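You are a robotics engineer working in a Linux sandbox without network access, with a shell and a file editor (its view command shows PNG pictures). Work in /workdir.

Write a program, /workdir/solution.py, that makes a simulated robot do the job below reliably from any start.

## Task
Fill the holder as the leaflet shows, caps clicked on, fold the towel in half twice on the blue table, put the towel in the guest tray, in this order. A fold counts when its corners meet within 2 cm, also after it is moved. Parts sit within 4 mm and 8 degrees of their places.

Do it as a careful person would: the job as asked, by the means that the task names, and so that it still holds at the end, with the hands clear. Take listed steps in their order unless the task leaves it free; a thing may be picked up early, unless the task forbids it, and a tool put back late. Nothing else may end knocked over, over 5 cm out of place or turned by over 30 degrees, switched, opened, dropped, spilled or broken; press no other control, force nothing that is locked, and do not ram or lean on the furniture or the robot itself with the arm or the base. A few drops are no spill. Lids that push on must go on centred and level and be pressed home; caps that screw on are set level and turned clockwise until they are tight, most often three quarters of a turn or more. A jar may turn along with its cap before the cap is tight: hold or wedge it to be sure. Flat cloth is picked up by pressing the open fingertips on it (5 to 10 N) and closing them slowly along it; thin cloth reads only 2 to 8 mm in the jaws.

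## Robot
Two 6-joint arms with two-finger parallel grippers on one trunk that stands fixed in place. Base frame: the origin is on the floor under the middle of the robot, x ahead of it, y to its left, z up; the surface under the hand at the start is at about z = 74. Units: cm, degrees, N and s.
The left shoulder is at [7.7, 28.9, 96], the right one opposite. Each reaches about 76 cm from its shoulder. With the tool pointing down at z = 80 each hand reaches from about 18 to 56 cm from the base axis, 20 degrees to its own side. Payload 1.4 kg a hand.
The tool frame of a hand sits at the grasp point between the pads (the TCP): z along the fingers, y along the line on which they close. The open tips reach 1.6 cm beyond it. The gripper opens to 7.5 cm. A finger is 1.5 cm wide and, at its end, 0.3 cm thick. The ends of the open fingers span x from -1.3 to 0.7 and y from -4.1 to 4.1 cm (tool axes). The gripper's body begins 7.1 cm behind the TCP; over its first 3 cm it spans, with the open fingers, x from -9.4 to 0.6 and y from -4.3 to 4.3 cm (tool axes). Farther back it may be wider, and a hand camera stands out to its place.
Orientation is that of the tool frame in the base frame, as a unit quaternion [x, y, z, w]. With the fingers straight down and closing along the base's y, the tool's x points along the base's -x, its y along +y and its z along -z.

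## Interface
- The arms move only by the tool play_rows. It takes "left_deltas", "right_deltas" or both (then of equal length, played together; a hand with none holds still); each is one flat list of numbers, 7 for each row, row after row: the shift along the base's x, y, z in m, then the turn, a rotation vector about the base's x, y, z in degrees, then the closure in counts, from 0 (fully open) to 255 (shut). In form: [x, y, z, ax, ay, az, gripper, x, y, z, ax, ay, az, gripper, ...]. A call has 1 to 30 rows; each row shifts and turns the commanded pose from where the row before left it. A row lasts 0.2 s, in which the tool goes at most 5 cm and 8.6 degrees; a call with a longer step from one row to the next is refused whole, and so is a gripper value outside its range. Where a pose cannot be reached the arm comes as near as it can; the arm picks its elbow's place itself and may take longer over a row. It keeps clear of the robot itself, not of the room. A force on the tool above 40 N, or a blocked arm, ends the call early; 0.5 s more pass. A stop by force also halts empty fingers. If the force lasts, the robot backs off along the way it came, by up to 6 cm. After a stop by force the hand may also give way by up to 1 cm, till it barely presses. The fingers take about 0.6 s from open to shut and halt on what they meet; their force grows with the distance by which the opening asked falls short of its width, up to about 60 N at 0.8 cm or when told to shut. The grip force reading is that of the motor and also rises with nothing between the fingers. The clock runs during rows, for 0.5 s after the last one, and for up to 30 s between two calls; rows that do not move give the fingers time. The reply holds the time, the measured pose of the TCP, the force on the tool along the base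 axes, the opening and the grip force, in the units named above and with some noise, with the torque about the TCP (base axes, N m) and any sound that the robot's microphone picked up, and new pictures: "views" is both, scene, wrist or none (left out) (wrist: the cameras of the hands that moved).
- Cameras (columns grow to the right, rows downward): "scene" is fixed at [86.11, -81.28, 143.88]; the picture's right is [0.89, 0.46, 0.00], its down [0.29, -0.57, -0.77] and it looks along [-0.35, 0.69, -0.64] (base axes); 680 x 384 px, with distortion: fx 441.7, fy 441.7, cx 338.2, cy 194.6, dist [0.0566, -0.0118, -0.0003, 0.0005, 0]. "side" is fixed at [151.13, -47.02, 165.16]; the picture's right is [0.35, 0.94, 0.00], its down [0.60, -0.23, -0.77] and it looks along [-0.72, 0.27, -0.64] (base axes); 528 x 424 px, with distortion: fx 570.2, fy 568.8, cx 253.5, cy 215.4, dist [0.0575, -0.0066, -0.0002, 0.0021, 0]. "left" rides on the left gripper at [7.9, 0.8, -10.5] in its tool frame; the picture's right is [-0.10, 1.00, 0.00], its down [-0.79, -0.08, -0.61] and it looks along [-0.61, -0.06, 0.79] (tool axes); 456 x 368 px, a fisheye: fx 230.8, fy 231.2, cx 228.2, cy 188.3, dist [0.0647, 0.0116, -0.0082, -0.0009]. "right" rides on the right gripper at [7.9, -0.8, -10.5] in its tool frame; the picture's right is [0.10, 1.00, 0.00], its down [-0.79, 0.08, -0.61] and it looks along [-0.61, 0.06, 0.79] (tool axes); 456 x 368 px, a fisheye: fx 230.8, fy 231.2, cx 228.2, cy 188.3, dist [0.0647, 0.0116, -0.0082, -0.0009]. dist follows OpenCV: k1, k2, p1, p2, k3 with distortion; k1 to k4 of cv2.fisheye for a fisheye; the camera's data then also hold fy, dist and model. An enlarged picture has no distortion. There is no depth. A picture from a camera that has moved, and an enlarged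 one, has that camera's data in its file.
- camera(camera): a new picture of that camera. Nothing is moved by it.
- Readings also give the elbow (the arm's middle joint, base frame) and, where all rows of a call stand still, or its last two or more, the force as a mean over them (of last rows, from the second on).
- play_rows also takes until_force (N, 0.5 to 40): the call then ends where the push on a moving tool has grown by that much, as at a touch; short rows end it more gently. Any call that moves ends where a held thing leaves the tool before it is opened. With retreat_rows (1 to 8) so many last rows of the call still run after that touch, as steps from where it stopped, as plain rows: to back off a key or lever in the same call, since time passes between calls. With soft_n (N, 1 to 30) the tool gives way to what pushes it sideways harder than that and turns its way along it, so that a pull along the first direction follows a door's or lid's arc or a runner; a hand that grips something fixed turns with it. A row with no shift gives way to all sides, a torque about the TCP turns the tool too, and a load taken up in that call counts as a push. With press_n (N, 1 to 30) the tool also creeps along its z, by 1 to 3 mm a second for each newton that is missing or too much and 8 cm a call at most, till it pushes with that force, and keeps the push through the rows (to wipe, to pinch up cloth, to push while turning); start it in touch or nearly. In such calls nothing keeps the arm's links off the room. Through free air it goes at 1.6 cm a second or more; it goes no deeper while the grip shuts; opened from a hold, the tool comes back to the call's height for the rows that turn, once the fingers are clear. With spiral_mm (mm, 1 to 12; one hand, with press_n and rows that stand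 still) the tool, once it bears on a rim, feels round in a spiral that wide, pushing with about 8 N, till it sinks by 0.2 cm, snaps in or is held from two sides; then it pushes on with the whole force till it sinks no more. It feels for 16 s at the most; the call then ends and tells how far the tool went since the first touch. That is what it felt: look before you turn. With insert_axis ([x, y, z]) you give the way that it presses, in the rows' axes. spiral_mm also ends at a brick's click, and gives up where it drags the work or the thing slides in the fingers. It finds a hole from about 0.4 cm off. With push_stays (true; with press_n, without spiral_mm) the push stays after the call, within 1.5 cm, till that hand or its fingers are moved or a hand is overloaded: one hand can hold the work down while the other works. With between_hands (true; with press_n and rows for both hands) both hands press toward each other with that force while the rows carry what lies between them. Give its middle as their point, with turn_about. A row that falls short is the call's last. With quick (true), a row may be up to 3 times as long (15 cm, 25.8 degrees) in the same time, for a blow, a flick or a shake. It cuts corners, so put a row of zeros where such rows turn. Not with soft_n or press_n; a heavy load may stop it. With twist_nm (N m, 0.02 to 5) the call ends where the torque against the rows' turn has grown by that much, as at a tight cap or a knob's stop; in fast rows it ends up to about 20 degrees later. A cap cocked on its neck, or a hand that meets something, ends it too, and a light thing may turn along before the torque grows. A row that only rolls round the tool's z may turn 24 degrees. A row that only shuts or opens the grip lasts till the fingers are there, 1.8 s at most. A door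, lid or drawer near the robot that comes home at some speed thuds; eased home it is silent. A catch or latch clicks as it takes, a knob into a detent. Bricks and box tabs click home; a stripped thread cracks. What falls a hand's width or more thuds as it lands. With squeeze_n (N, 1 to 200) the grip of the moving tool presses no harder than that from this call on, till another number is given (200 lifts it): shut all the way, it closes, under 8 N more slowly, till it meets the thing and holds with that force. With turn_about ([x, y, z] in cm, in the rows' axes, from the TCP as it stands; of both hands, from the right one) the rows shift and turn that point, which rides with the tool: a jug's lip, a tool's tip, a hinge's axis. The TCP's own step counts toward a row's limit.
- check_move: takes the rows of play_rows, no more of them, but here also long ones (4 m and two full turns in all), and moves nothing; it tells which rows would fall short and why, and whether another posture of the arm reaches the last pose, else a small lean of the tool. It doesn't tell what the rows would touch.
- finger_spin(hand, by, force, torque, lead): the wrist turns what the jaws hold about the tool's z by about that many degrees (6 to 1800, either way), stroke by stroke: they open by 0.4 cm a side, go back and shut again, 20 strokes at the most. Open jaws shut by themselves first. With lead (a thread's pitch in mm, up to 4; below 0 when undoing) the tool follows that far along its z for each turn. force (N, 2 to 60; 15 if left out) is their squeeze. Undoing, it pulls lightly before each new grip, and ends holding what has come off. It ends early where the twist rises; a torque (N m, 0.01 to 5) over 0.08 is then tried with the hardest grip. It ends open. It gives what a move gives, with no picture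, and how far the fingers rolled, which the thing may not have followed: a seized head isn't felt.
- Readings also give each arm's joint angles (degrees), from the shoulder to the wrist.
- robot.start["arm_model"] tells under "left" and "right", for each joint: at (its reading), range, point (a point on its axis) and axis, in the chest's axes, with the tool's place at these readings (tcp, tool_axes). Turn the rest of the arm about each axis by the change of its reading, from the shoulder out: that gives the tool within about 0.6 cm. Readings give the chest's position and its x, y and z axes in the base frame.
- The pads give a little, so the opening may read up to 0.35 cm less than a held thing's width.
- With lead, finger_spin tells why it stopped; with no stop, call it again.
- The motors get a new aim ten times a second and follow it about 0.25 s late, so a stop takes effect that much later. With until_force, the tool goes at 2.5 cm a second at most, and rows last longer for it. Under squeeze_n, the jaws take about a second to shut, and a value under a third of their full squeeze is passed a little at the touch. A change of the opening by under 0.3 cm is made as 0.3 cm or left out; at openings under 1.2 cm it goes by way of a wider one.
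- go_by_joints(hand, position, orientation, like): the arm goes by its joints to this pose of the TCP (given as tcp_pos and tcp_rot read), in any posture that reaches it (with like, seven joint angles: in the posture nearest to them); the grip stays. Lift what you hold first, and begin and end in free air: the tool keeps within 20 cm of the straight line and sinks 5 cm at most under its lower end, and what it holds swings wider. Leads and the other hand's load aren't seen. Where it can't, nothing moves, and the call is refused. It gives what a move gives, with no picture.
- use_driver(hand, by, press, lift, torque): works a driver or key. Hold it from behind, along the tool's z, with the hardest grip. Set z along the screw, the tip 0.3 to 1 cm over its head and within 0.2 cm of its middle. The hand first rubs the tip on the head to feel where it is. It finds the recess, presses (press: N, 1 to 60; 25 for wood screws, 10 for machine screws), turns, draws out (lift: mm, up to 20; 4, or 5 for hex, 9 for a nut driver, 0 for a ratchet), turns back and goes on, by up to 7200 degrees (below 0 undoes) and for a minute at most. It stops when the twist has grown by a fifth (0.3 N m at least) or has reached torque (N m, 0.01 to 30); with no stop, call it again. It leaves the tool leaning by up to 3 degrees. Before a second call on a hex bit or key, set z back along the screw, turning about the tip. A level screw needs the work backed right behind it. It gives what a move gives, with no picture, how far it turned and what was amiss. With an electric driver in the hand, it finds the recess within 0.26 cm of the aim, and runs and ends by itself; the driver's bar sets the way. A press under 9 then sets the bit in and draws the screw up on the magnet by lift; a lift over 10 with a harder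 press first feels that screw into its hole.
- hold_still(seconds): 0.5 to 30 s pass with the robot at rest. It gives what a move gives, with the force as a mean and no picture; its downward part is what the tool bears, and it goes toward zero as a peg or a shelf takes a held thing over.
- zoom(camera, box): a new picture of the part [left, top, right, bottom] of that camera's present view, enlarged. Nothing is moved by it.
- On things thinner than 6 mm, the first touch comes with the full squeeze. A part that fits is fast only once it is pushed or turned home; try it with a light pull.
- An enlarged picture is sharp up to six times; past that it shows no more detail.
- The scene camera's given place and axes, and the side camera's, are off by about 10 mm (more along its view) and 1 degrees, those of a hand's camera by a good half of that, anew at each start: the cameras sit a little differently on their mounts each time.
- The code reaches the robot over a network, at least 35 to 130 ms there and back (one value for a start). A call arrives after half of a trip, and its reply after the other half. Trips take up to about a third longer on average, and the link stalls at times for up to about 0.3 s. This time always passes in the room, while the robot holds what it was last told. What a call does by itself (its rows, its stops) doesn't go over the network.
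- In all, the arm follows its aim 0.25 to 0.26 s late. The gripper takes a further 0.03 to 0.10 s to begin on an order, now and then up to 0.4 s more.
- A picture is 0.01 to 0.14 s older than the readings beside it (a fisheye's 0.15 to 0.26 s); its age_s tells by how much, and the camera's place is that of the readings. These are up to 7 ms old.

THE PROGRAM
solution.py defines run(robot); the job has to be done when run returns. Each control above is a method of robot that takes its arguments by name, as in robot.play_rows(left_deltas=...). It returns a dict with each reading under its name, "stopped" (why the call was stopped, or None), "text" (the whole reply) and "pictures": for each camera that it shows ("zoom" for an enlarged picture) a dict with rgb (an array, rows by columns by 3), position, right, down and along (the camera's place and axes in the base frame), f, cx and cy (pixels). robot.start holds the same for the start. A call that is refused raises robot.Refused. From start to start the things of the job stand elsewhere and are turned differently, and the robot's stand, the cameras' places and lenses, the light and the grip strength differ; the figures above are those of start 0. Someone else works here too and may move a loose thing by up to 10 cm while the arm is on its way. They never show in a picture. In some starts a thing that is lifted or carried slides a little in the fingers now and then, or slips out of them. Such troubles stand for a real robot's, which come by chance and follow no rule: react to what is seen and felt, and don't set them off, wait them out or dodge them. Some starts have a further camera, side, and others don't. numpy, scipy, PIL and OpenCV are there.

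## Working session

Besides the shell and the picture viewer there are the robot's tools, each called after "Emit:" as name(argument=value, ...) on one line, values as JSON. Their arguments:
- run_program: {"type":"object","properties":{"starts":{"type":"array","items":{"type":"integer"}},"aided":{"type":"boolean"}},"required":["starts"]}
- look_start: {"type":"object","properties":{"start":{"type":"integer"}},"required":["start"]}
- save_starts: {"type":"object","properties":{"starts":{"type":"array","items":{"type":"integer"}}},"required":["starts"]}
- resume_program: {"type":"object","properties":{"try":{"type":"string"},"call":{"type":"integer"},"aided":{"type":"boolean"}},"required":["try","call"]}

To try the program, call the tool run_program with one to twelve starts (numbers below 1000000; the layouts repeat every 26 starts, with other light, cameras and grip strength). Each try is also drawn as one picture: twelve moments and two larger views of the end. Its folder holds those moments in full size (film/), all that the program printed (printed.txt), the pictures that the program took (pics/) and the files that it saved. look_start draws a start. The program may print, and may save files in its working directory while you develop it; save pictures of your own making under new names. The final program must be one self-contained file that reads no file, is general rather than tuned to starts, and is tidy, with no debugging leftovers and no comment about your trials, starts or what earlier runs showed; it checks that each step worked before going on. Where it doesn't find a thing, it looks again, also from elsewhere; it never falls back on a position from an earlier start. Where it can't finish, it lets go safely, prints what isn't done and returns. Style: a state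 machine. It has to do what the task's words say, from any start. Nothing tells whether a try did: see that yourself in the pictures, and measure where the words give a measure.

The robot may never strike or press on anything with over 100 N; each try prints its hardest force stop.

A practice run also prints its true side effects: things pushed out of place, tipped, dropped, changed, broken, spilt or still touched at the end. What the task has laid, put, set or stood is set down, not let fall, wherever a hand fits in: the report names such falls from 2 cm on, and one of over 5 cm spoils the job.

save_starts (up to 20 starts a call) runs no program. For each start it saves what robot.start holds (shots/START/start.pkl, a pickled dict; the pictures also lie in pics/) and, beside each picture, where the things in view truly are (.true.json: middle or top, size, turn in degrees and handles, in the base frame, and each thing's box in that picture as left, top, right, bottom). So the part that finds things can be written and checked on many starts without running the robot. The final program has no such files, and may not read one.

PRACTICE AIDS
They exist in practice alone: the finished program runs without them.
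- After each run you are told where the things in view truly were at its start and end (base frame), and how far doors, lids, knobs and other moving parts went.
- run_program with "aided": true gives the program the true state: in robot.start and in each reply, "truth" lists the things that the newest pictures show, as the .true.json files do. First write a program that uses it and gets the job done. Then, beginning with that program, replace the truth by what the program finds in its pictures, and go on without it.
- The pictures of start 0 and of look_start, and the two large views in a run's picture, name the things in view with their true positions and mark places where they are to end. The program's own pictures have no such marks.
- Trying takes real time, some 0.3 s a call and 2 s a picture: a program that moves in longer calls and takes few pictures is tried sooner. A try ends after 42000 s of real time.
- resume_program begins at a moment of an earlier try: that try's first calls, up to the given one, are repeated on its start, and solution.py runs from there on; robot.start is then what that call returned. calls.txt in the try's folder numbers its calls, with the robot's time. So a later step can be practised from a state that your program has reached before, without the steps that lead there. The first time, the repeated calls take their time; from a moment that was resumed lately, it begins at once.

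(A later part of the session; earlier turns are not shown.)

Emit:
run_program(starts=[444,445,446,447,448,449,450,451,452,453,454,455])

```text
start 444: the program ran to its end; ended at 627 s after 369 calls; force stops 0; side effects: none; picture: runs/151_start444/film.png
truly, at the start (base frame, cm): mini shampoo bottle middle [41.1, 31.4, 77.6], turned 142.0 degrees; mini hair oil bottle middle [34.6, 44.3, 77.6], turned 103.0 degrees; mini body wash bottle middle [54.0, 56.1, 77.6], turned 42.0 degrees; mini lotion bottle middle [27.9, 45.7, 77.6], turned -70.0 degrees; talc shaker middle [40.1, 38.6, 77.3], turned 101.0 degrees; bottle cap middle [54.5, 44.8, 74.8], turned 1.0 degrees; bottle cap middle [65.0, 42.8, 74.8], turned 104.0 degrees; bottle cap middle [53.5, 38.2, 74.8], turned 4.0 degrees; bottle cap middle [47.5, 35.4, 74.8], turned 57.0 degrees; towel middle [43.0, 13.5, 76.1], its own corners [[44.4, 22.7, 74.3], [38.2, 10.8, 74.3], [36.0, 10.0, 77.1], [52.5, 21.4, 74.4]], 23% lying open; blue table top [59.0, 18.0, 74.0], turned -90.0 degrees; tray top [45.3, -10.4, 74.5], turned -93.0 degrees; guest tray middle [45.3, -10.4, 75.4], turned -93.0 degrees; bottle holder middle [57.5, 18.0, 75.2], turned -90.0 degrees
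truly, at the end (base frame, cm): mini shampoo bottle middle [57.6, 29.3, 78.4], turned 91.0 degrees; mini hair oil bottle middle [57.4, 23.6, 78.4], turned 27.0 degrees; mini body wash bottle middle [57.6, 18.1, 78.4], turned -29.0 degrees; mini lotion bottle middle [57.5, 12.4, 78.4], turned -109.0 degrees; talc shaker middle [57.4, 6.8, 78.1], turned 76.0 degrees; bottle cap middle [57.6, 18.1, 81.9], turned -28.0 degrees; bottle cap middle [57.6, 29.3, 81.9], turned 91.0 degrees; bottle cap middle [57.4, 23.6, 81.9], turned -13.0 degrees; bottle cap middle [57.5, 12.4, 81.9], turned 30.0 degrees; towel middle [45.5, -10.1, 75.7], its own corners [[37.1, -3.5, 76.6], [36.2, -3.8, 74.8], [35.8, -3.7, 75.6], [35.7, -3.7, 76.1]], 26% lying open; tray top [45.3, -10.4, 74.5], turned -93.0 degrees
Done: the holder is filled and the folded towel lies in the tray.

start 445: the program ran to its end; ended at 764 s after 419 calls; force stops 0; side effects: none; picture: runs/151_start445/film.png
truly, at the start (base frame, cm): mini shampoo bottle middle [51.7, 18.0, 77.6], turned 176.0 degrees; mini hair oil bottle middle [76.4, 18.5, 77.6], turned 27.0 degrees; mini body wash bottle middle [32.2, 11.8, 77.6], turned 161.0 degrees; mini lotion bottle middle [62.8, 14.0, 77.6], turned -108.0 degrees; talc shaker middle [52.3, 7.5, 77.3], turned 70.0 degrees; bottle cap middle [45.7, 26.6, 74.8], turned -64.0 degrees; bottle cap middle [54.1, 23.5, 74.8], turned 90.0 degrees; bottle cap middle [52.6, 38.8, 74.8], turned -158.0 degrees; bottle cap middle [46.7, 10.9, 74.8], turned 67.0 degrees; towel middle [46.9, -14.5, 76.3], its own corners [[43.2, -5.2, 74.3], [43.0, -18.4, 74.3], [44.2, -27.9, 74.3], [49.9, -3.7, 74.3]], 26% lying open; blue table top [64.0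, -7.0, 74.0], turned -90.0 degrees; tray top [48.1, -42.3, 74.5], turned -119.0 degrees; bottle holder middle [62.5, -7.0, 75.2], turned -90.0 degrees; guest tray middle [48.1, -42.3, 75.4], turned -119.0 degrees
truly, at the end (base frame, cm): mini shampoo bottle middle [62.5, 4.3, 78.4], turned 135.0 degrees; mini hair oil bottle middle [62.4, -1.3, 78.4], turned -23.0 degrees; mini body wash bottle middle [62.6, -6.9, 78.4], turned 178.0 degrees; mini lotion bottle middle [62.4, -12.7, 78.4], turned -145.0 degrees; talc shaker middle [62.6, -18.3, 78.1], turned 59.0 degrees; bottle cap middle [62.6, -6.9, 81.9], turned -93.0 degrees; bottle cap middle [62.4, -1.3, 81.9], turned 69.0 degrees; bottle cap middle [62.5, 4.3, 81.9], turned 159.0 degrees; bottle cap middle [62.4, -12.7, 81.9], turned 39.0 degrees; towel middle [45.9, -39.3, 75.9], its own corners [[40.7, -29.6, 76.2], [40.7, -30.0, 78.1], [40.1, -29.7, 77.9], [39.7, -29.8, 77.4]], 26% lying open; blue table top [64.0, -7.0, 74.0], turned -90.0 degrees; tray top [48.1, -42.3, 74.5], turned -119.0 degrees; guest tray middle [48.1, -42.3, 75.4], turned -119.0 degrees
Setback in pick: the cap is not as it was seen before.
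Done: the holder is filled and the folded towel lies in the tray.

start 446: the program ran to its end; ended at 1031 s after 583 calls; force stops 0; side effects: none; picture: runs/151_start446/film.png
truly, at the start (base frame, cm): mini shampoo bottle middle [34.3, 53.0, 77.6], turned -91.0 degrees; mini hair oil bottle middle [24.2, 27.5, 77.6], turned 127.0 degrees; mini body wash bottle middle [24.8, 61.6, 77.6], turned 143.0 degrees; mini lotion bottle middle [17.9, 60.2, 77.6], turned -6.0 degrees; talc shaker middle [36.6, 66.9, 77.3], turned 11.0 degrees; bottle cap middle [5.5, 45.2, 74.8], turned -90.0 degrees; bottle cap middle [24.7, 36.7, 74.8], turned 48.0 degrees; bottle cap middle [31.8, 47.9, 74.8], turned -61.0 degrees; bottle cap middle [23.6, 46.9, 74.8], turned -168.0 degrees; towel middle [40.3, 22.2, 76.1], its own corners [[35.9, 29.8, 74.3], [38.6, 17.0, 74.3], [37.1, 15.2, 76.9], [43.8, 34.2, 74.3]], 24% lying open; blue table top [50.2, 40.3, 74.0], turned -45.0 degrees; tray top [65.7, 8.3, 74.5], turned -51.0 degrees; bottle holder middle [49.1, 39.2, 75.2], turned -45.0 degrees; guest tray middle [65.7, 8.3, 75.4], turned -51.0 degrees
truly, at the end (base frame, cm): mini shampoo bottle middle [41.1, 47.2, 78.4], turned -44.0 degrees; mini hair oil bottle middle [45.0, 43.2, 78.4], turned -149.0 degrees; mini body wash bottle middle [49.0, 39.3, 78.4], turned -12.0 degrees; mini lotion bottle middle [53.0, 35.3, 78.4], turned -67.0 degrees; talc shaker middle [57.0, 31.4, 78.1], turned -37.0 degrees; bottle cap middle [41.1, 47.2, 81.9], turned -65.0 degrees; bottle cap middle [45.0, 43.2, 81.9], turned -13.0 degrees; bottle cap middle [49.0, 39.3, 81.9], turned -113.0 degrees; bottle cap middle [53.0, 35.3, 81.9], turned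 -159.0 degrees; towel middle [65.5, 9.0, 75.9], its own corners [[54.6, 5.8, 75.1], [54.2, 6.6, 75.1], [54.1, 7.5, 76.9], [55.1, 6.3, 74.8]], 26% lying open; blue table top [50.2, 40.3, 74.0], turned -45.0 degrees; tray top [65.7, 8.3, 74.5], turned -51.0 degrees; bottle holder middle [49.1, 39.2, 75.2], turned -45.0 degrees
Setback in put: the left arm stopped: stopped in row 8 (left hand): the held thing left the tool; the commanded pose is now the measured one.
Done: the holder is filled and the folded towel lies in the tray.

start 447: the program ran to its end; ended at 1051 s after 537 calls; force stops 0; side effects: none; picture: runs/151_start447/film.png
truly, at the start (base frame, cm): mini shampoo bottle middle [62.9, 23.8, 77.6], turned -34.0 degrees; mini hair oil bottle middle [49.2, -2.2, 77.6], turned -1.0 degrees; mini body wash bottle middle [61.0, 8.9, 77.6], turned 176.0 degrees; mini lotion bottle middle [37.8, 15.1, 77.6], turned 175.0 degrees; talc shaker middle [49.3, 23.8, 77.3], turned -138.0 degrees; bottle cap middle [42.3, 2.0, 74.8], turned -66.0 degrees; bottle cap middle [57.3, 14.7, 74.8], turned -147.0 degrees; bottle cap middle [29.3, -1.4, 74.8], turned 117.0 degrees; bottle cap middle [42.4, 20.4, 74.8], turned -88.0 degrees; towel middle [39.8, -16.2, 76.1], its own corners [[42.7, -7.1, 74.3], [34.6, -17.9, 74.3], [32.4, -18.2, 76.8], [50.1, -9.2, 74.5]], 24% lying open; blue table top [59.0, -12.0, 74.0], turned -90.0 degrees; tray top [48.1, -41.3, 74.5], turned -102.0 degrees; bottle holder middle [57.5, -12.0, 75.2], turned -90.0 degrees; guest tray middle [48.1, -41.3, 75.4], turned -102.0 degrees
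truly, at the end (base frame, cm): mini shampoo bottle middle [57.6, -0.9, 78.4], turned -58.0 degrees; mini hair oil bottle middle [57.4, -6.4, 78.4], turned 0.0 degrees; mini body wash bottle middle [57.6, -12.1, 78.4], turned 173.0 degrees; mini lotion bottle middle [57.6, -17.6, 78.4], turned 120.0 degrees; talc shaker middle [57.6, -23.3, 78.1], turned 163.0 degrees; bottle cap middle [57.6, -17.6, 81.9], turned -94.0 degrees; bottle cap middle [57.6, -0.9, 81.9], turned -161.0 degrees; bottle cap middle [57.6, -12.1, 81.9], turned 85.0 degrees; bottle cap middle [57.4, -6.4, 81.9], turned -108.0 degrees; towel middle [48.0, -40.7, 75.7], its own corners [[39.4, -32.8, 75.2], [39.5, -32.7, 75.9], [40.7, -32.9, 77.1], [40.3, -32.5, 74.8]], 26% lying open; blue table top [59.0, -12.0, 74.0], turned -90.0 degrees; tray top [48.1, -41.3, 74.5], turned -102.0 degrees; guest tray middle [48.1, -41.3, 75.4], turned -102.0 degrees
Setback in spread_out: the towel has been moved.
Done: the holder is filled and the folded towel lies in the tray.

start 448: the program ran to its end; ended at 1332 s after 661 calls; force stops 1, the hardest at 40 N; side effects: none; picture: runs/151_start448/film.png
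truly, at the start (base frame, cm): mini shampoo bottle middle [47.7, 12.6, 77.6], turned 77.0 degrees; mini hair oil bottle middle [50.3, -3.4, 77.6], turned 110.0 degrees; mini body wash bottle middle [56.1, 30.5, 77.6], turned 128.0 degrees; mini lotion bottle middle [55.2, 11.6, 77.6], turned -19.0 degrees; talc shaker middle [28.8, 6.5, 77.3], turned 2.0 degrees; bottle cap middle [58.2, 5.8, 74.8], turned -74.0 degrees; bottle cap middle [32.8, -2.3, 74.8], turned -29.0 degrees; bottle cap middle [36.0, 9.8, 74.8], turned -11.0 degrees; bottle cap middle [42.2, 20.1, 74.8], turned 7.0 degrees; towel middle [44.4, -16.5, 76.4], its own corners [[41.8, -7.2, 74.3], [39.3, -19.4, 74.3], [37.8, -23.8, 77.9], [48.5, -4.7, 74.3]], 24% lying open; blue table top [59.0, -12.0, 74.0], turned -90.0 degrees; tray top [49.1, -52.3, 74.5], turned -106.0 degrees; bottle holder middle [57.5, -12.0, 75.2], turned -90.0 degrees
truly, at the end (base frame, cm): mini shampoo bottle middle [57.4, -0.7, 78.4], turned 68.0 degrees; mini hair oil bottle middle [57.6, -6.3, 78.4], turned 82.0 degrees; mini body wash bottle middle [57.5, -11.9, 78.4], turned 88.0 degrees; mini lotion bottle middle [57.5, -17.7, 78.4], turned -45.0 degrees; talc shaker middle [57.6, -23.2, 78.1], turned -49.0 degrees; bottle cap middle [57.4, -0.7, 81.9], turned -49.0 degrees; bottle cap middle [57.5, -17.7, 81.9], turned -61.0 degrees; bottle cap middle [57.5, -11.9, 81.9], turned -45.0 degrees; bottle cap middle [57.6, -6.3, 81.9], turned -47.0 degrees; towel middle [49.8, -51.8, 75.9], its own corners [[42.0, -43.6, 75.8], [41.8, -44.4, 75.4], [42.9, -43.3, 74.9], [42.3, -43.3, 76.7]], 25% lying open; blue table top [59.0, -12.0, 74.0], turned -90.0 degrees; tray top [49.1, -52.3, 74.5], turned -106.0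 degrees; guest tray middle [49.1, -52.3, 75.4], turned -106.0 degrees
Done: the holder is filled and the folded towel lies in the tray.

start 449: the program ran to its end; ended at 1370 s after 682 calls; force stops 1, the hardest at 52 N; side effects: none; picture: runs/151_start449/film.png
truly, at the start (base frame, cm): mini shampoo bottle middle [40.4, 33.3, 77.6], turned 161.0 degrees; mini hair oil bottle middle [38.5, 55.8, 77.6], turned 54.0 degrees; mini body wash bottle middle [30.6, 24.4, 77.6], turned 17.0 degrees; mini lotion bottle middle [43.6, 42.8, 77.6], turned -162.0 degrees; talc shaker middle [31.8, 41.4, 77.3], turned -5.0 degrees; bottle cap middle [35.8, 22.4, 74.8], turned -46.0 degrees; bottle cap middle [21.2, 40.0, 74.8], turned -19.0 degrees; bottle cap middle [43.9, 27.1, 74.8], turned 70.0 degrees; bottle cap middle [25.4, 28.1, 74.8], turned -24.0 degrees; towel middle [52.0, 6.1, 76.2], its own corners [[44.9, 13.0, 74.3], [50.3, 0.8, 74.3], [52.0, -3.6, 76.5], [50.2, 18.1, 74.3]], 24% lying open; blue table top [64.3, 26.2, 74.0], turned -45.0 degrees; tray top [75.7, -10.7, 74.5], turned -36.0 degrees; bottle holder middle [63.3, 25.1, 75.2], turned -45.0 degrees
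truly, at the end (base frame, cm): mini shampoo bottle middle [55.4, 33.0, 78.4], turned 111.0 degrees; mini hair oil bottle middle [59.2, 29.0, 78.4], turned 0.0 degrees; mini body wash bottle middle [63.1, 25.1, 78.4], turned 56.0 degrees; mini lotion bottle middle [67.3, 21.2, 78.4], turned 170.0 degrees; talc shaker middle [71.3, 17.1, 78.1], turned 4.0 degrees; bottle cap middle [67.3, 21.2, 81.9], turned -40.0 degrees; bottle cap middle [55.4, 33.0, 81.9], turned 56.0 degrees; bottle cap middle [63.1, 25.1, 81.9], turned 89.0 degrees; bottle cap middle [59.2, 29.0, 81.9], turned 42.0 degrees; towel middle [72.0, -11.7, 76.1], its own corners [[61.5, -14.5, 76.9], [61.3, -16.2, 77.1], [61.6, -14.7, 78.0], [62.3, -14.8, 75.1]], 25% lying open; blue table top [64.3, 26.2, 74.0], turned -45.0 degrees; tray top [75.7, -10.7, 74.5], turned -36.0 degrees
Setback in put: the left arm stopped: stopped in row 6 (left hand): the held thing left the tool; the commanded pose is now the measured one.
Setback in spread_out: the right arm cannot reach that pose.
Setback in shake_out: the hands stopped: stopped in row 10 (left hand): the held thing left the tool; the commanded pose is now the measured one.
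Done: the holder is filled and the folded towel lies in the tray.

start 450: the program ran to its end; ended at 905 s after 483 calls; force stops 0; side effects: none; picture: runs/151_start450/film.png
truly, at the start (base frame, cm): mini shampoo bottle middle [69.6, 21.6, 77.6], turned -65.0 degrees; mini hair oil bottle middle [47.2, 11.8, 77.6], turned -151.0 degrees; mini body wash bottle middle [44.0, 19.3, 77.6], turned 171.0 degrees; mini lotion bottle middle [50.2, 25.9, 77.6], turned -160.0 degrees; talc shaker middle [56.4, 20.4, 77.3], turned 166.0 degrees; bottle cap middle [64.5, 2.7, 74.8], turned 32.0 degrees; bottle cap middle [60.3, 9.2, 74.8], turned -127.0 degrees; bottle cap middle [55.0, 0.1, 74.8], turned 70.0 degrees; bottle cap middle [70.8, 1.9, 74.8], turned 51.0 degrees; towel middle [35.0, -3.3, 76.1], its own corners [[41.0, 4.4, 74.3], [29.8, -2.9, 74.3], [21.8, -8.8, 74.6], [47.0, 1.3, 74.3]], 26% lying open; blue table top [54.4, -14.9, 74.0], turned -135.0 degrees; tray top [23.7, -28.8, 74.5], turned -148.0 degrees; guest tray middle [23.7, -28.8, 75.4], turned -148.0 degrees; bottle holder middle [53.4, -13.8, 75.2], turned -135.0 degrees
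truly, at the end (base frame, cm): mini shampoo bottle middle [61.3, -5.9, 78.4], turned -105.0 degrees; mini hair oil bottle middle [57.4, -10.0, 78.4], turned -161.0 degrees; mini body wash bottle middle [53.3, -13.8, 78.4], turned 127.0 degrees; mini lotion bottle middle [49.5, -17.8, 78.4], turned 143.0 degrees; talc shaker middle [45.6, -21.7, 78.1], turned 124.0 degrees; bottle cap middle [57.4, -10.0, 81.9], turned 19.0 degrees; bottle cap middle [53.3, -13.8, 81.9], turned -149.0 degrees; bottle cap middle [49.5, -17.8, 81.9], turned 56.0 degrees; bottle cap middle [61.3, -5.9, 81.9], turned 26.0 degrees; towel middle [25.0, -28.4, 75.9], its own corners [[24.1, -17.5, 76.7], [23.8, -17.6, 74.8], [23.1, -16.9, 75.3], [22.8, -16.8, 75.8]], 26% lying open; blue table top [54.4, -14.9, 74.0], turned -135.0 degrees; tray top [23.7, -28.7, 74.5], turned -148.0 degrees; guest tray middle [23.7, -28.7, 75.4], turned -148.0 degrees
Done: the holder is filled and the folded towel lies in the tray.

start 451: the program ran to its end; ended at 719 s after 401 calls; force stops 0; side effects: none; picture: runs/151_start451/film.png
truly, at the start (base frame, cm): mini shampoo bottle middle [52.2, 16.8, 77.6], turned 161.0 degrees; mini hair oil bottle middle [68.2, 28.1, 77.6], turned -171.0 degrees; mini body wash bottle middle [55.9, 23.9, 77.6], turned -159.0 degrees; mini lotion bottle middle [36.8, 41.5, 77.6], turned -45.0 degrees; talc shaker middle [66.4, 39.8, 77.3], turned 69.0 degrees; bottle cap middle [40.2, 27.5, 74.8], turned 140.0 degrees; bottle cap middle [46.7, 25.1, 74.8], turned 162.0 degrees; bottle cap middle [35.1, 32.9, 74.8], turned -22.0 degrees; bottle cap middle [50.5, 37.2, 74.8], turned -179.0 degrees; towel middle [44.9, -0.2,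 76.2], its own corners [[40.5, 7.6, 74.3], [42.4, -5.3, 74.3], [42.3, -8.3, 78.3], [47.4, 12.1, 74.4]], 23% lying open; blue table top [64.0, 3.0, 74.0], turned -90.0 degrees; tray top [49.3, -31.6, 74.5], turned -67.0 degrees; guest tray middle [49.3, -31.6, 75.4], turned -67.0 degrees; bottle holder middle [62.5, 3.0, 75.2], turned -90.0 degrees
truly, at the end (base frame, cm): mini shampoo bottle middle [62.4, 14.3, 78.4], turned 148.0 degrees; mini hair oil bottle middle [62.4, 8.7, 78.4], turned 140.0 degrees; mini body wash bottle middle [62.4, 3.1, 78.4], turned -163.0 degrees; mini lotion bottle middle [62.6, -2.5, 78.4], turned -97.0 degrees; talc shaker middle [62.5, -8.2, 78.1], turned 27.0 degrees; bottle cap middle [62.4, 3.1, 81.9], turned 120.0 degrees; bottle cap middle [62.6, -2.5, 81.9], turned 140.0 degrees; bottle cap middle [62.4, 14.3, 81.9], turned -42.0 degrees; bottle cap middle [62.4, 8.7, 81.9], turned 152.0 degrees; towel middle [49.0, -30.5, 75.9], its own corners [[39.2, -28.5, 74.8], [37.1, -29.5, 77.6], [37.1, -29.2, 75.5], [38.8, -29.5, 75.0]], 26% lying open; blue table top [64.0, 3.0, 74.0], turned -90.0 degrees; tray top [49.3, -31.6, 74.5], turned -67.0 degrees; guest tray middle [49.3, -31.6, 75.4], turned -67.0 degrees
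Done: the holder is filled and the folded towel lies in the tray.

start 452: the program ran to its end; ended at 791 s after 436 calls; force stops 0; side effects: none; picture: runs/151_start452/film.png
truly, at the start (base frame, cm): mini shampoo bottle middle [45.1, 30.0, 77.6], turned 141.0 degrees; mini hair oil bottle middle [50.9, 25.2, 77.6], turned -102.0 degrees; mini body wash bottle middle [31.4, 12.1, 77.6], turned -39.0 degrees; mini lotion bottle middle [30.9, 5.8, 77.6], turned 87.0 degrees; talc shaker middle [38.8, 17.5, 77.3], turned 5.0 degrees; bottle cap middle [46.8, 38.3, 74.8], turned 135.0 degrees; bottle cap middle [45.4, 21.2, 74.8], turned 160.0 degrees; bottle cap middle [54.0, 31.1, 74.8], turned 13.0 degrees; bottle cap middle [26.1, 20.1, 74.8], turned 174.0 degrees; towel middle [45.5, -6.1, 76.2], its own corners [[44.8, 3.4, 74.3], [41.6, -10.1, 74.3], [39.7, -9.8, 77.0], [52.7, 3.5, 74.3]], 22% lying open; blue table top [59.0, -2.0, 74.0], turned -90.0 degrees; tray top [50.7, -39.1, 74.5], turned -67.0 degrees; bottle holder middle [57.5, -2.0, 75.2], turned -90.0 degrees; guest tray middle [50.7, -39.1, 75.4], turned -67.0 degrees; leaflet middle [73.8, 1.8, 87.3], turned -84.0 degrees
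truly, at the end (base frame, cm): mini shampoo bottle middle [57.5, 9.3, 78.4], turned 89.0 degrees; mini hair oil bottle middle [57.4, 3.6, 78.4], turned -123.0 degrees; mini body wash bottle middle [57.6, -1.9, 78.4], turned -20.0 degrees; mini lotion bottle middle [57.6, -7.7, 78.4], turned 32.0 degrees; talc shaker middle [57.5, -13.3, 78.1], turned -47.0 degrees; bottle cap middle [57.5, 9.3, 81.9], turned 102.0 degrees; bottle cap middle [57.6, -1.9, 81.9], turned 141.0 degrees; bottle cap middle [57.4, 3.6, 81.9], turned -15.0 degrees; bottle cap middle [57.6, -7.7, 81.9], turned 129.0 degrees; towel middle [47.7, -40.0, 75.7], its own corners [[36.7, -39.5, 77.8], [36.7, -38.9, 77.4], [36.7, -38.2, 75.2], [37.2, -38.3, 77.9]], 26% lying open; blue table top [59.0, -2.0, 74.0], turned -90.0 degrees; tray top [50.7, -39.1, 74.5], turned -67.0 degrees; guest tray middle [50.7, -39.1, 75.4], turned -67.0 degrees
Done: the holder is filled and the folded towel lies in the tray.

start 453: the program ran to its end; ended at 1565 s after 773 calls; force stops 1, the hardest at 59 N; side effects: none; picture: runs/151_start453/film.png
truly, at the start (base frame, cm): mini shampoo bottle middle [47.9, 29.6, 77.6], turned 35.0 degrees; mini hair oil bottle middle [30.9, 48.5, 77.6], turned -173.0 degrees; mini body wash bottle middle [33.0, 16.1, 77.6], turned -88.0 degrees; mini lotion bottle middle [41.9, 19.9, 77.6], turned -124.0 degrees; talc shaker middle [26.8, 23.8, 77.3], turned 107.0 degrees; bottle cap middle [20.0, 22.1, 74.8], turned 82.0 degrees; bottle cap middle [34.2, 7.4, 74.8], turned 52.0 degrees; bottle cap middle [36.5, 33.7, 74.8], turned -138.0 degrees; bottle cap middle [22.1, 8.8, 74.8], turned -66.0 degrees; towel middle [50.9, -0.7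, 76.3], its own corners [[44.9, 6.8, 74.3], [49.6, -5.6, 74.3], [50.2, -9.4, 78.6], [51.9, 12.0, 74.5]], 24% lying open; blue table top [60.8, 15.6, 74.0], turned -45.0 degrees; tray top [74.5, -20.1, 74.5], turned -36.0 degrees; bottle holder middle [59.8, 14.5, 75.2], turned -45.0 degrees
truly, at the end (base frame, cm): mini shampoo bottle middle [51.8, 22.3, 78.4], turned -4.0 degrees; mini hair oil bottle middle [55.8, 18.4, 78.4], turned 136.0 degrees; mini body wash bottle middle [59.6, 14.5, 78.4], turned -74.0 degrees; mini lotion bottle middle [63.6, 10.5, 78.4], turned -127.0 degrees; talc shaker middle [67.6, 6.5, 78.1], turned 163.0 degrees; bottle cap middle [51.8, 22.3, 81.9], turned 163.0 degrees; bottle cap middle [63.6, 10.5, 81.9], turned 73.0 degrees; bottle cap middle [59.6, 14.5, 81.9], turned -161.0 degrees; bottle cap middle [55.8, 18.4, 81.9], turned 81.0 degrees; towel middle [73.1, -20.1, 75.7], its own corners [[63.5, -25.9, 74.8], [62.7, -25.2, 76.0], [63.3, -25.3, 76.7], [63.1, -23.7, 74.8]], 27% lying open; blue table top [60.8, 15.6, 74.0], turned -45.0 degrees; tray top [74.5, -20.1, 74.5], turned -36.0 degrees
Setback in spread_out: the hands stopped: stopped in row 12 (left hand): the held thing left the tool; the commanded pose is now the measured one.
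Done: the holder is filled and the folded towel lies in the tray.

start 454: the program ran to its end; ended at 759 s after 448 calls; force stops 1, the hardest at 41 N; side effects: none; picture: runs/151_start454/film.png
truly, at the start (base frame, cm): mini shampoo bottle middle [34.0, 12.3, 77.6], turned -83.0 degrees; mini hair oil bottle middle [62.5, 10.0, 77.6], turned -25.0 degrees; mini body wash bottle middle [35.3, 3.7, 77.6], turned -104.0 degrees; mini lotion bottle middle [36.1, 24.2, 77.6], turned 137.0 degrees; talc shaker middle [65.4, 26.3, 77.3], turned -29.0 degrees; bottle cap middle [44.5, 16.1, 74.8], turned -129.0 degrees; bottle cap middle [39.1, 11.9, 74.8], turned -66.0 degrees; bottle cap middle [45.8, 22.8, 74.8], turned -29.0 degrees; bottle cap middle [51.4, 7.2, 74.8], turned 155.0 degrees; towel middle [40.3, -18.8, 76.5], its own corners [[37.4, -9.5, 74.3], [36.5, -22.6, 74.3], [43.6, -33.7, 77.6], [44.5, -9.0, 74.3]], 25% lying open; blue table top [59.0, -12.0, 74.0], turned -90.0 degrees; tray top [55.1, -38.5, 74.5], turned -92.0 degrees; bottle holder middle [57.5, -12.0, 75.2], turned -90.0 degrees; guest tray middle [55.1, -38.5, 75.4], turned -92.0 degrees
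truly, at the end (base frame, cm): mini shampoo bottle middle [57.6, -0.9, 78.4], turned -83.0 degrees; mini hair oil bottle middle [57.5, -6.3, 78.4], turned -56.0 degrees; mini body wash bottle middle [57.4, -12.0, 78.4], turned -73.0 degrees; mini lotion bottle middle [57.5, -17.5, 78.4], turned 60.0 degrees; talc shaker middle [57.6, -23.2, 78.1], turned -98.0 degrees; bottle cap middle [57.5, -6.3, 81.9], turned -154.0 degrees; bottle cap middle [57.4, -12.0, 81.9], turned -120.0 degrees; bottle cap middle [57.6, -0.9, 81.9], turned -50.0 degrees; bottle cap middle [57.5, -17.5, 81.9], turned 130.0 degrees; towel middle [54.6, -38.5, 75.8], its own corners [[44.8, -32.7, 75.4], [44.3, -33.0, 76.2], [45.7, -32.0, 77.1], [44.8, -32.9, 74.8]], 25% lying open; blue table top [59.0, -12.0, 74.0], turned -90.0 degrees; tray top [55.1, -38.5, 74.5], turned -92.0 degrees
Setback in pick: the cap is not as it was seen before.
Done: the holder is filled and the folded towel lies in the tray.

start 455: the program ran to its end; ended at 799 s after 439 calls; force stops 0; side effects: none; picture: runs/151_start455/film.png
truly, at the start (base frame, cm): mini shampoo bottle middle [29.2, 10.0, 77.6], turned -143.0 degrees; mini hair oil bottle middle [67.8, 36.6, 77.6], turned -171.0 degrees; mini body wash bottle middle [41.6, 23.2, 77.6], turned 97.0 degrees; mini lotion bottle middle [28.3, 2.5, 77.6], turned 175.0 degrees; talc shaker middle [69.7, 23.1, 77.3], turned 28.0 degrees; bottle cap middle [45.6, 40.3, 74.8], turned -46.0 degrees; bottle cap middle [51.0, 15.9, 74.8], turned -170.0 degrees; bottle cap middle [41.7, 15.8, 74.8], turned 22.0 degrees; bottle cap middle [59.0, 36.2, 74.8], turned -175.0 degrees; towel middle [43.6, -4.3, 76.4], its own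 corners [[44.4, 5.5, 74.3], [39.3, -7.0, 74.3], [37.1, -9.8, 78.2], [52.0, 4.8, 74.5]], 23% lying open; blue table top [59.0, -2.0, 74.0], turned -90.0 degrees; tray top [45.0, -40.8, 74.5], turned -78.0 degrees; bottle holder middle [57.5, -2.0, 75.2], turned -90.0 degrees
truly, at the end (base frame, cm): mini shampoo bottle middle [57.4, 9.3, 78.4], turned -125.0 degrees; mini hair oil bottle middle [57.4, 3.7, 78.4], turned 160.0 degrees; mini body wash bottle middle [57.5, -2.0, 78.4], turned 76.0 degrees; mini lotion bottle middle [57.5, -7.6, 78.4], turned 114.0 degrees; talc shaker middle [57.6, -13.2, 78.1], turned -3.0 degrees; bottle cap middle [57.4, 9.3, 81.9], turned -81.0 degrees; bottle cap middle [57.5, -2.0, 81.9], turned 176.0 degrees; bottle cap middle [57.5, -7.6, 81.9], turned -6.0 degrees; bottle cap middle [57.4, 3.7, 81.9], turned 152.0 degrees; towel middle [44.5, -40.4, 75.7], its own corners [[33.4, -38.0, 75.7], [33.1, -37.6, 75.1], [33.8, -36.7, 74.9], [34.2, -37.6, 76.7]], 27% lying open; blue table top [59.0, -2.0, 74.0], turned -90.0 degrees; tray top [45.0, -40.8, 74.5], turned -78.0 degrees; guest tray middle [45.0, -40.8, 75.4], turned -78.0 degrees
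Setback in pick: the fingers closed to 0.0 cm on the talc.
Setback in put: the right arm stopped: stopped in row 5 (right hand): the held thing left the tool; the commanded pose is now the measured one.
Setback in spread_out: the towel has been moved.
Done: the holder is filled and the folded towel lies in the tray.
```

```bash
cd /workdir && cp solution.py solution_151.py && cp -r src src_151 && cat > ends151.txt <<E
444 [45.5,-10.1,75.7],[[37.1, -3.5, 76.6], [36.2, -3.8, 74.8], [35.8, -3.7, 75.6], [35.7, -3.7, 76.1]],-93
445 [45.9,-39.3,75.9],[[40.7, -29.6, 76.2], [40.7, -30.0, 78.1], [40.1, -29.7, 77.9], [39.7, -29.8, 77.4]],-119
446 [65.5,9.0,75.9],[[54.6, 5.8, 75.1], [54.2, 6.6, 75.1], [54.1, 7.5, 76.9], [55.1, 6.3, 74.8]],-51
447 [48.0,-40.7,75.7],[[39.4, -32.8, 75.2], [39.5, -32.7, 75.9], [40.7, -32.9, 77.1], [40.3, -32.5, 74.8]],-102
448 [49.8,-51.8,75.9],[[42.0, -43.6, 75.8], [41.8, -44.4, 75.4], [42.9, -43.3, 74.9], [42.3, -43.3, 76.7]],-106
449 [72.0,-11.7,76.1],[[61.5, -14.5, 76.9], [61.3, -16.2, 77.1], [61.6, -14.7, 78.0], [62.3, -14.8, 75.1]],-36
450 [25.0,-28.4,75.9],[[24.1, -17.5, 76.7], [23.8, -17.6, 74.8], [23.1, -16.9, 75.3], [22.8, -16.8, 75.8]],-148
451 [49.0,-30.5,75.9],[[39.2, -28.5, 74.8], [37.1, -29.5, 77.6], [37.1, -29.2, 75.5], [38.8, -29.5, 75.0]],-67
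452 [47.7,-40.0,75.7],[[36.7, -39.5, 77.8], [36.7, -38.9, 77.4], [36.7, -38.2, 75.2], [37.2, -38.3, 77.9]],-67
453 [73.1,-20.1,75.7],[[63.5, -25.9, 74.8], [62.7, -25.2, 76.0], [63.3, -25.3, 76.7], [63.1, -23.7, 74.8]],-36
454 [54.6,-38.5,75.8],[[44.8, -32.7, 75.4], [44.3, -33.0, 76.2], [45.7, -32.0, 77.1], [44.8, -32.9, 74.8]],-92
455 [44.5,-40.4,75.7],[[33.4, -38.0, 75.7], [33.1, -37.6, 75.1], [33.8, -36.7, 74.9], [34.2, -37.6, 76.7]],-78
E
cat cd.py; python cd.py < ends151.txt
```

```text
import numpy as np,sys
np.set_printoptions(precision=1,suppress=True,legacy='1.25')
R=[]
for l in sys.stdin:
    s,r=l.split(' ',1); m,c,yaw=eval(r); c=np.array(c); D=lambda i,j:round(float(np.hypot(*(c[i]-c[j])[:2])),2)
    x=np.array([np.cos(np.radians(yaw)),np.sin(np.radians(yaw))]); y=np.array([-x[1],x[0]]); v=np.array(m[:2])-c[:,:2].mean(0)
    A=np.c_[x*np.sign(v@x),-y*np.sign(v@y)]; d=c[:,2].argmax(); o=[d^1,3-(d^1),3-d,d]; q=(c[o,:2]-c[o[0],:2])@A; R.append(q[1:].ravel())
    print(s,'L%d'%(int(s)%26),'adj',max(D(0,3),D(1,2),D(0,1),D(2,3)),'diag',max(D(0,2),D(1,3)),'b c d',*q[1:],'z',c[o,2]-74,'a from middle',(c[o[0],:2]-m[:2])@A)
print(np.mean(R,0),np.std(R,0))
444 L2 adj 1.41 diag 1.32 b c d [-0.1  0.4] [-0.1  0.5] [-0.3 -0.9] z [0.8 1.6 2.1 2.6] a from middle [-5.8  9.6]
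445 L3 adj 1.02 diag 1.02 b c d [0.7 0.8] [0.4 0.5] [ 0.3 -0.2] z [2.2 3.4 3.9 4.1] a from middle [-6.   9.3]
446 L4 adj 1.56 diag 1.77 b c d [0.1 0.7] [-0.8  0.5] [-1.6  0. ] z [0.8 1.1 1.1 2.9] a from middle [-4.4  9.8]
447 L5 adj 1.22 diag 1.3 b c d [0.5 0.8] [0.4 0.7] [ 0.3 -0.5] z [0.8 1.2 1.9 3.1] a from middle [-6.4  9.2]
448 L6 adj 1.56 diag 1.21 b c d [1.4 0.8] [0.5 0.8] [0.2 0.6] z [0.9 1.4 1.8 2.7] a from middle [-6.3  9. ]
449 L7 adj 1.71 diag 1.72 b c d [-0.8  0.2] [0.  1.7] [-0.6  0.3] z [1.1 2.9 3.1 4. ] a from middle [-6.   8.2]
450 L8 adj 1.48 diag 1.28 b c d [0.2 1. ] [0.4 1.2] [-0.3 -0.1] z [0.8 1.3 1.8 2.7] a from middle [-4.7  9.8]
451 L9 adj 2.33 diag 2.21 b c d [0.8 0.8] [-0.2  2.2] [0.1 2.3] z [0.8 1.  1.5 3.6] a from middle [-5.7  8.2]
452 L10 adj 1.3 diag 1.3 b c d [0.6 0.3] [1.2 0.5] [ 0.3 -0.4] z [1.2 3.4 3.8 3.9] a from middle [-6.   9.4]
453 L11 adj 2.24 diag 1.55 b c d [1.6 1.5] [0.6 1.4] [1.1 1.2] z [0.8 0.8 2.  2.7] a from middle [-6.   8.8]
454 L12 adj 1.72 diag 1.14 b c d [-0.2  0. ] [0.1 0.5] [-0.9 -0.9] z [0.8 1.4 2.2 3.1] a from middle [-5.3 10. ]
455 L13 adj 1.14 diag 1.36 b c d [0.7 0.9] [1.2 0.7] [ 1.  -0.2] z [0.9 1.1 1.7 2.7] a from middle [-5.8  9.7]
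[ 0.5  0.7  0.3  0.9 -0.   0.1] [0.6 0.4 0.5 0.6 0.7 0.9]
```

```bash
cd /workdir && python cd.py < ends148.txt; wc -l src/*
```

```text
432 L16 adj 0.94 diag 0.86 b c d [-0.2  0.9] [-0.1  0.7] [-0.4  0.1] z [1.1 1.9 3.  3.7] a from middle [-5.4  8.7]
433 L17 adj 1.34 diag 1.26 b c d [0.4 0.9] [0.6 0.8] [-0.3 -0.1] z [0.8 1.  2.1 2.3] a from middle [-4.9  9.8]
434 L18 adj 1.3 diag 1.2 b c d [0.3 0.4] [0.5 0.4] [-0.1 -0.7] z [0.8 1.8 2.7 2.9] a from middle [-6.8  9.1]
435 L19 adj 0.91 diag 1.2 b c d [0.4 0.8] [0.9 0.8] [0.9 0. ] z [0.8 1.2 1.8 2.8] a from middle [-6.9  9. ]
436 L20 adj 1.12 diag 1.35 b c d [-0.4  0.1] [0.3 0. ] [ 0.2 -1.1] z [0.8 1.4 2.  3.1] a from middle [-5.2 10.3]
437 L21 adj 0.85 diag 1.12 b c d [0.3 0.6] [0.8 0.3] [ 0.5 -0.5] z [0.8 1.2 2.  2.6] a from middle [-6.1  9.8]
439 L23 adj 1.1 diag 0.94 b c d [0.4 1. ] [0.7 0.6] [0.5 0.2] z [0.8 1.1 2.1 2.7] a from middle [-6.2  9.2]
440 L24 adj 1.43 diag 1.12 b c d [0.  0.3] [-0.2  0.7] [-0.3 -0.8] z [0.8 1.3 1.9 2.6] a from middle [-6.5  9.1]
441 L25 adj 1.14 diag 1.68 b c d [0.8 0.8] [ 0.2 -0.1] [ 0.4 -0.8] z [0.8 1.1 2.1 2.8] a from middle [-6.3  9.6]
442 L0 adj 1.0 diag 1.14 b c d [0.2 0.6] [0.3 0.4] [-0.1 -0.5] z [0.8 1.3 2.3 2.6] a from middle [-4.5 10.3]
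443 L1 adj 1.28 diag 1.44 b c d [0.3 1. ] [1. 1.] [ 0.4 -0.1] z [0.8 1.  1.7 3. ] a from middle [-6.4  9.2]
[ 0.2  0.7  0.5  0.5  0.2 -0.4] [0.3 0.3 0.4 0.3 0.4 0.4]
   199 src/a_geometry.py
   442 src/b_vision.py
   177 src/c_calibration.py
   517 src/d_scene.py
   333 src/e_arm.py
   416 src/f_holder.py
   205 src/g_towel.py
   378 src/h_strokes.py
   324 src/i_folding.py
   354 src/j_job.py
  3345 total
```

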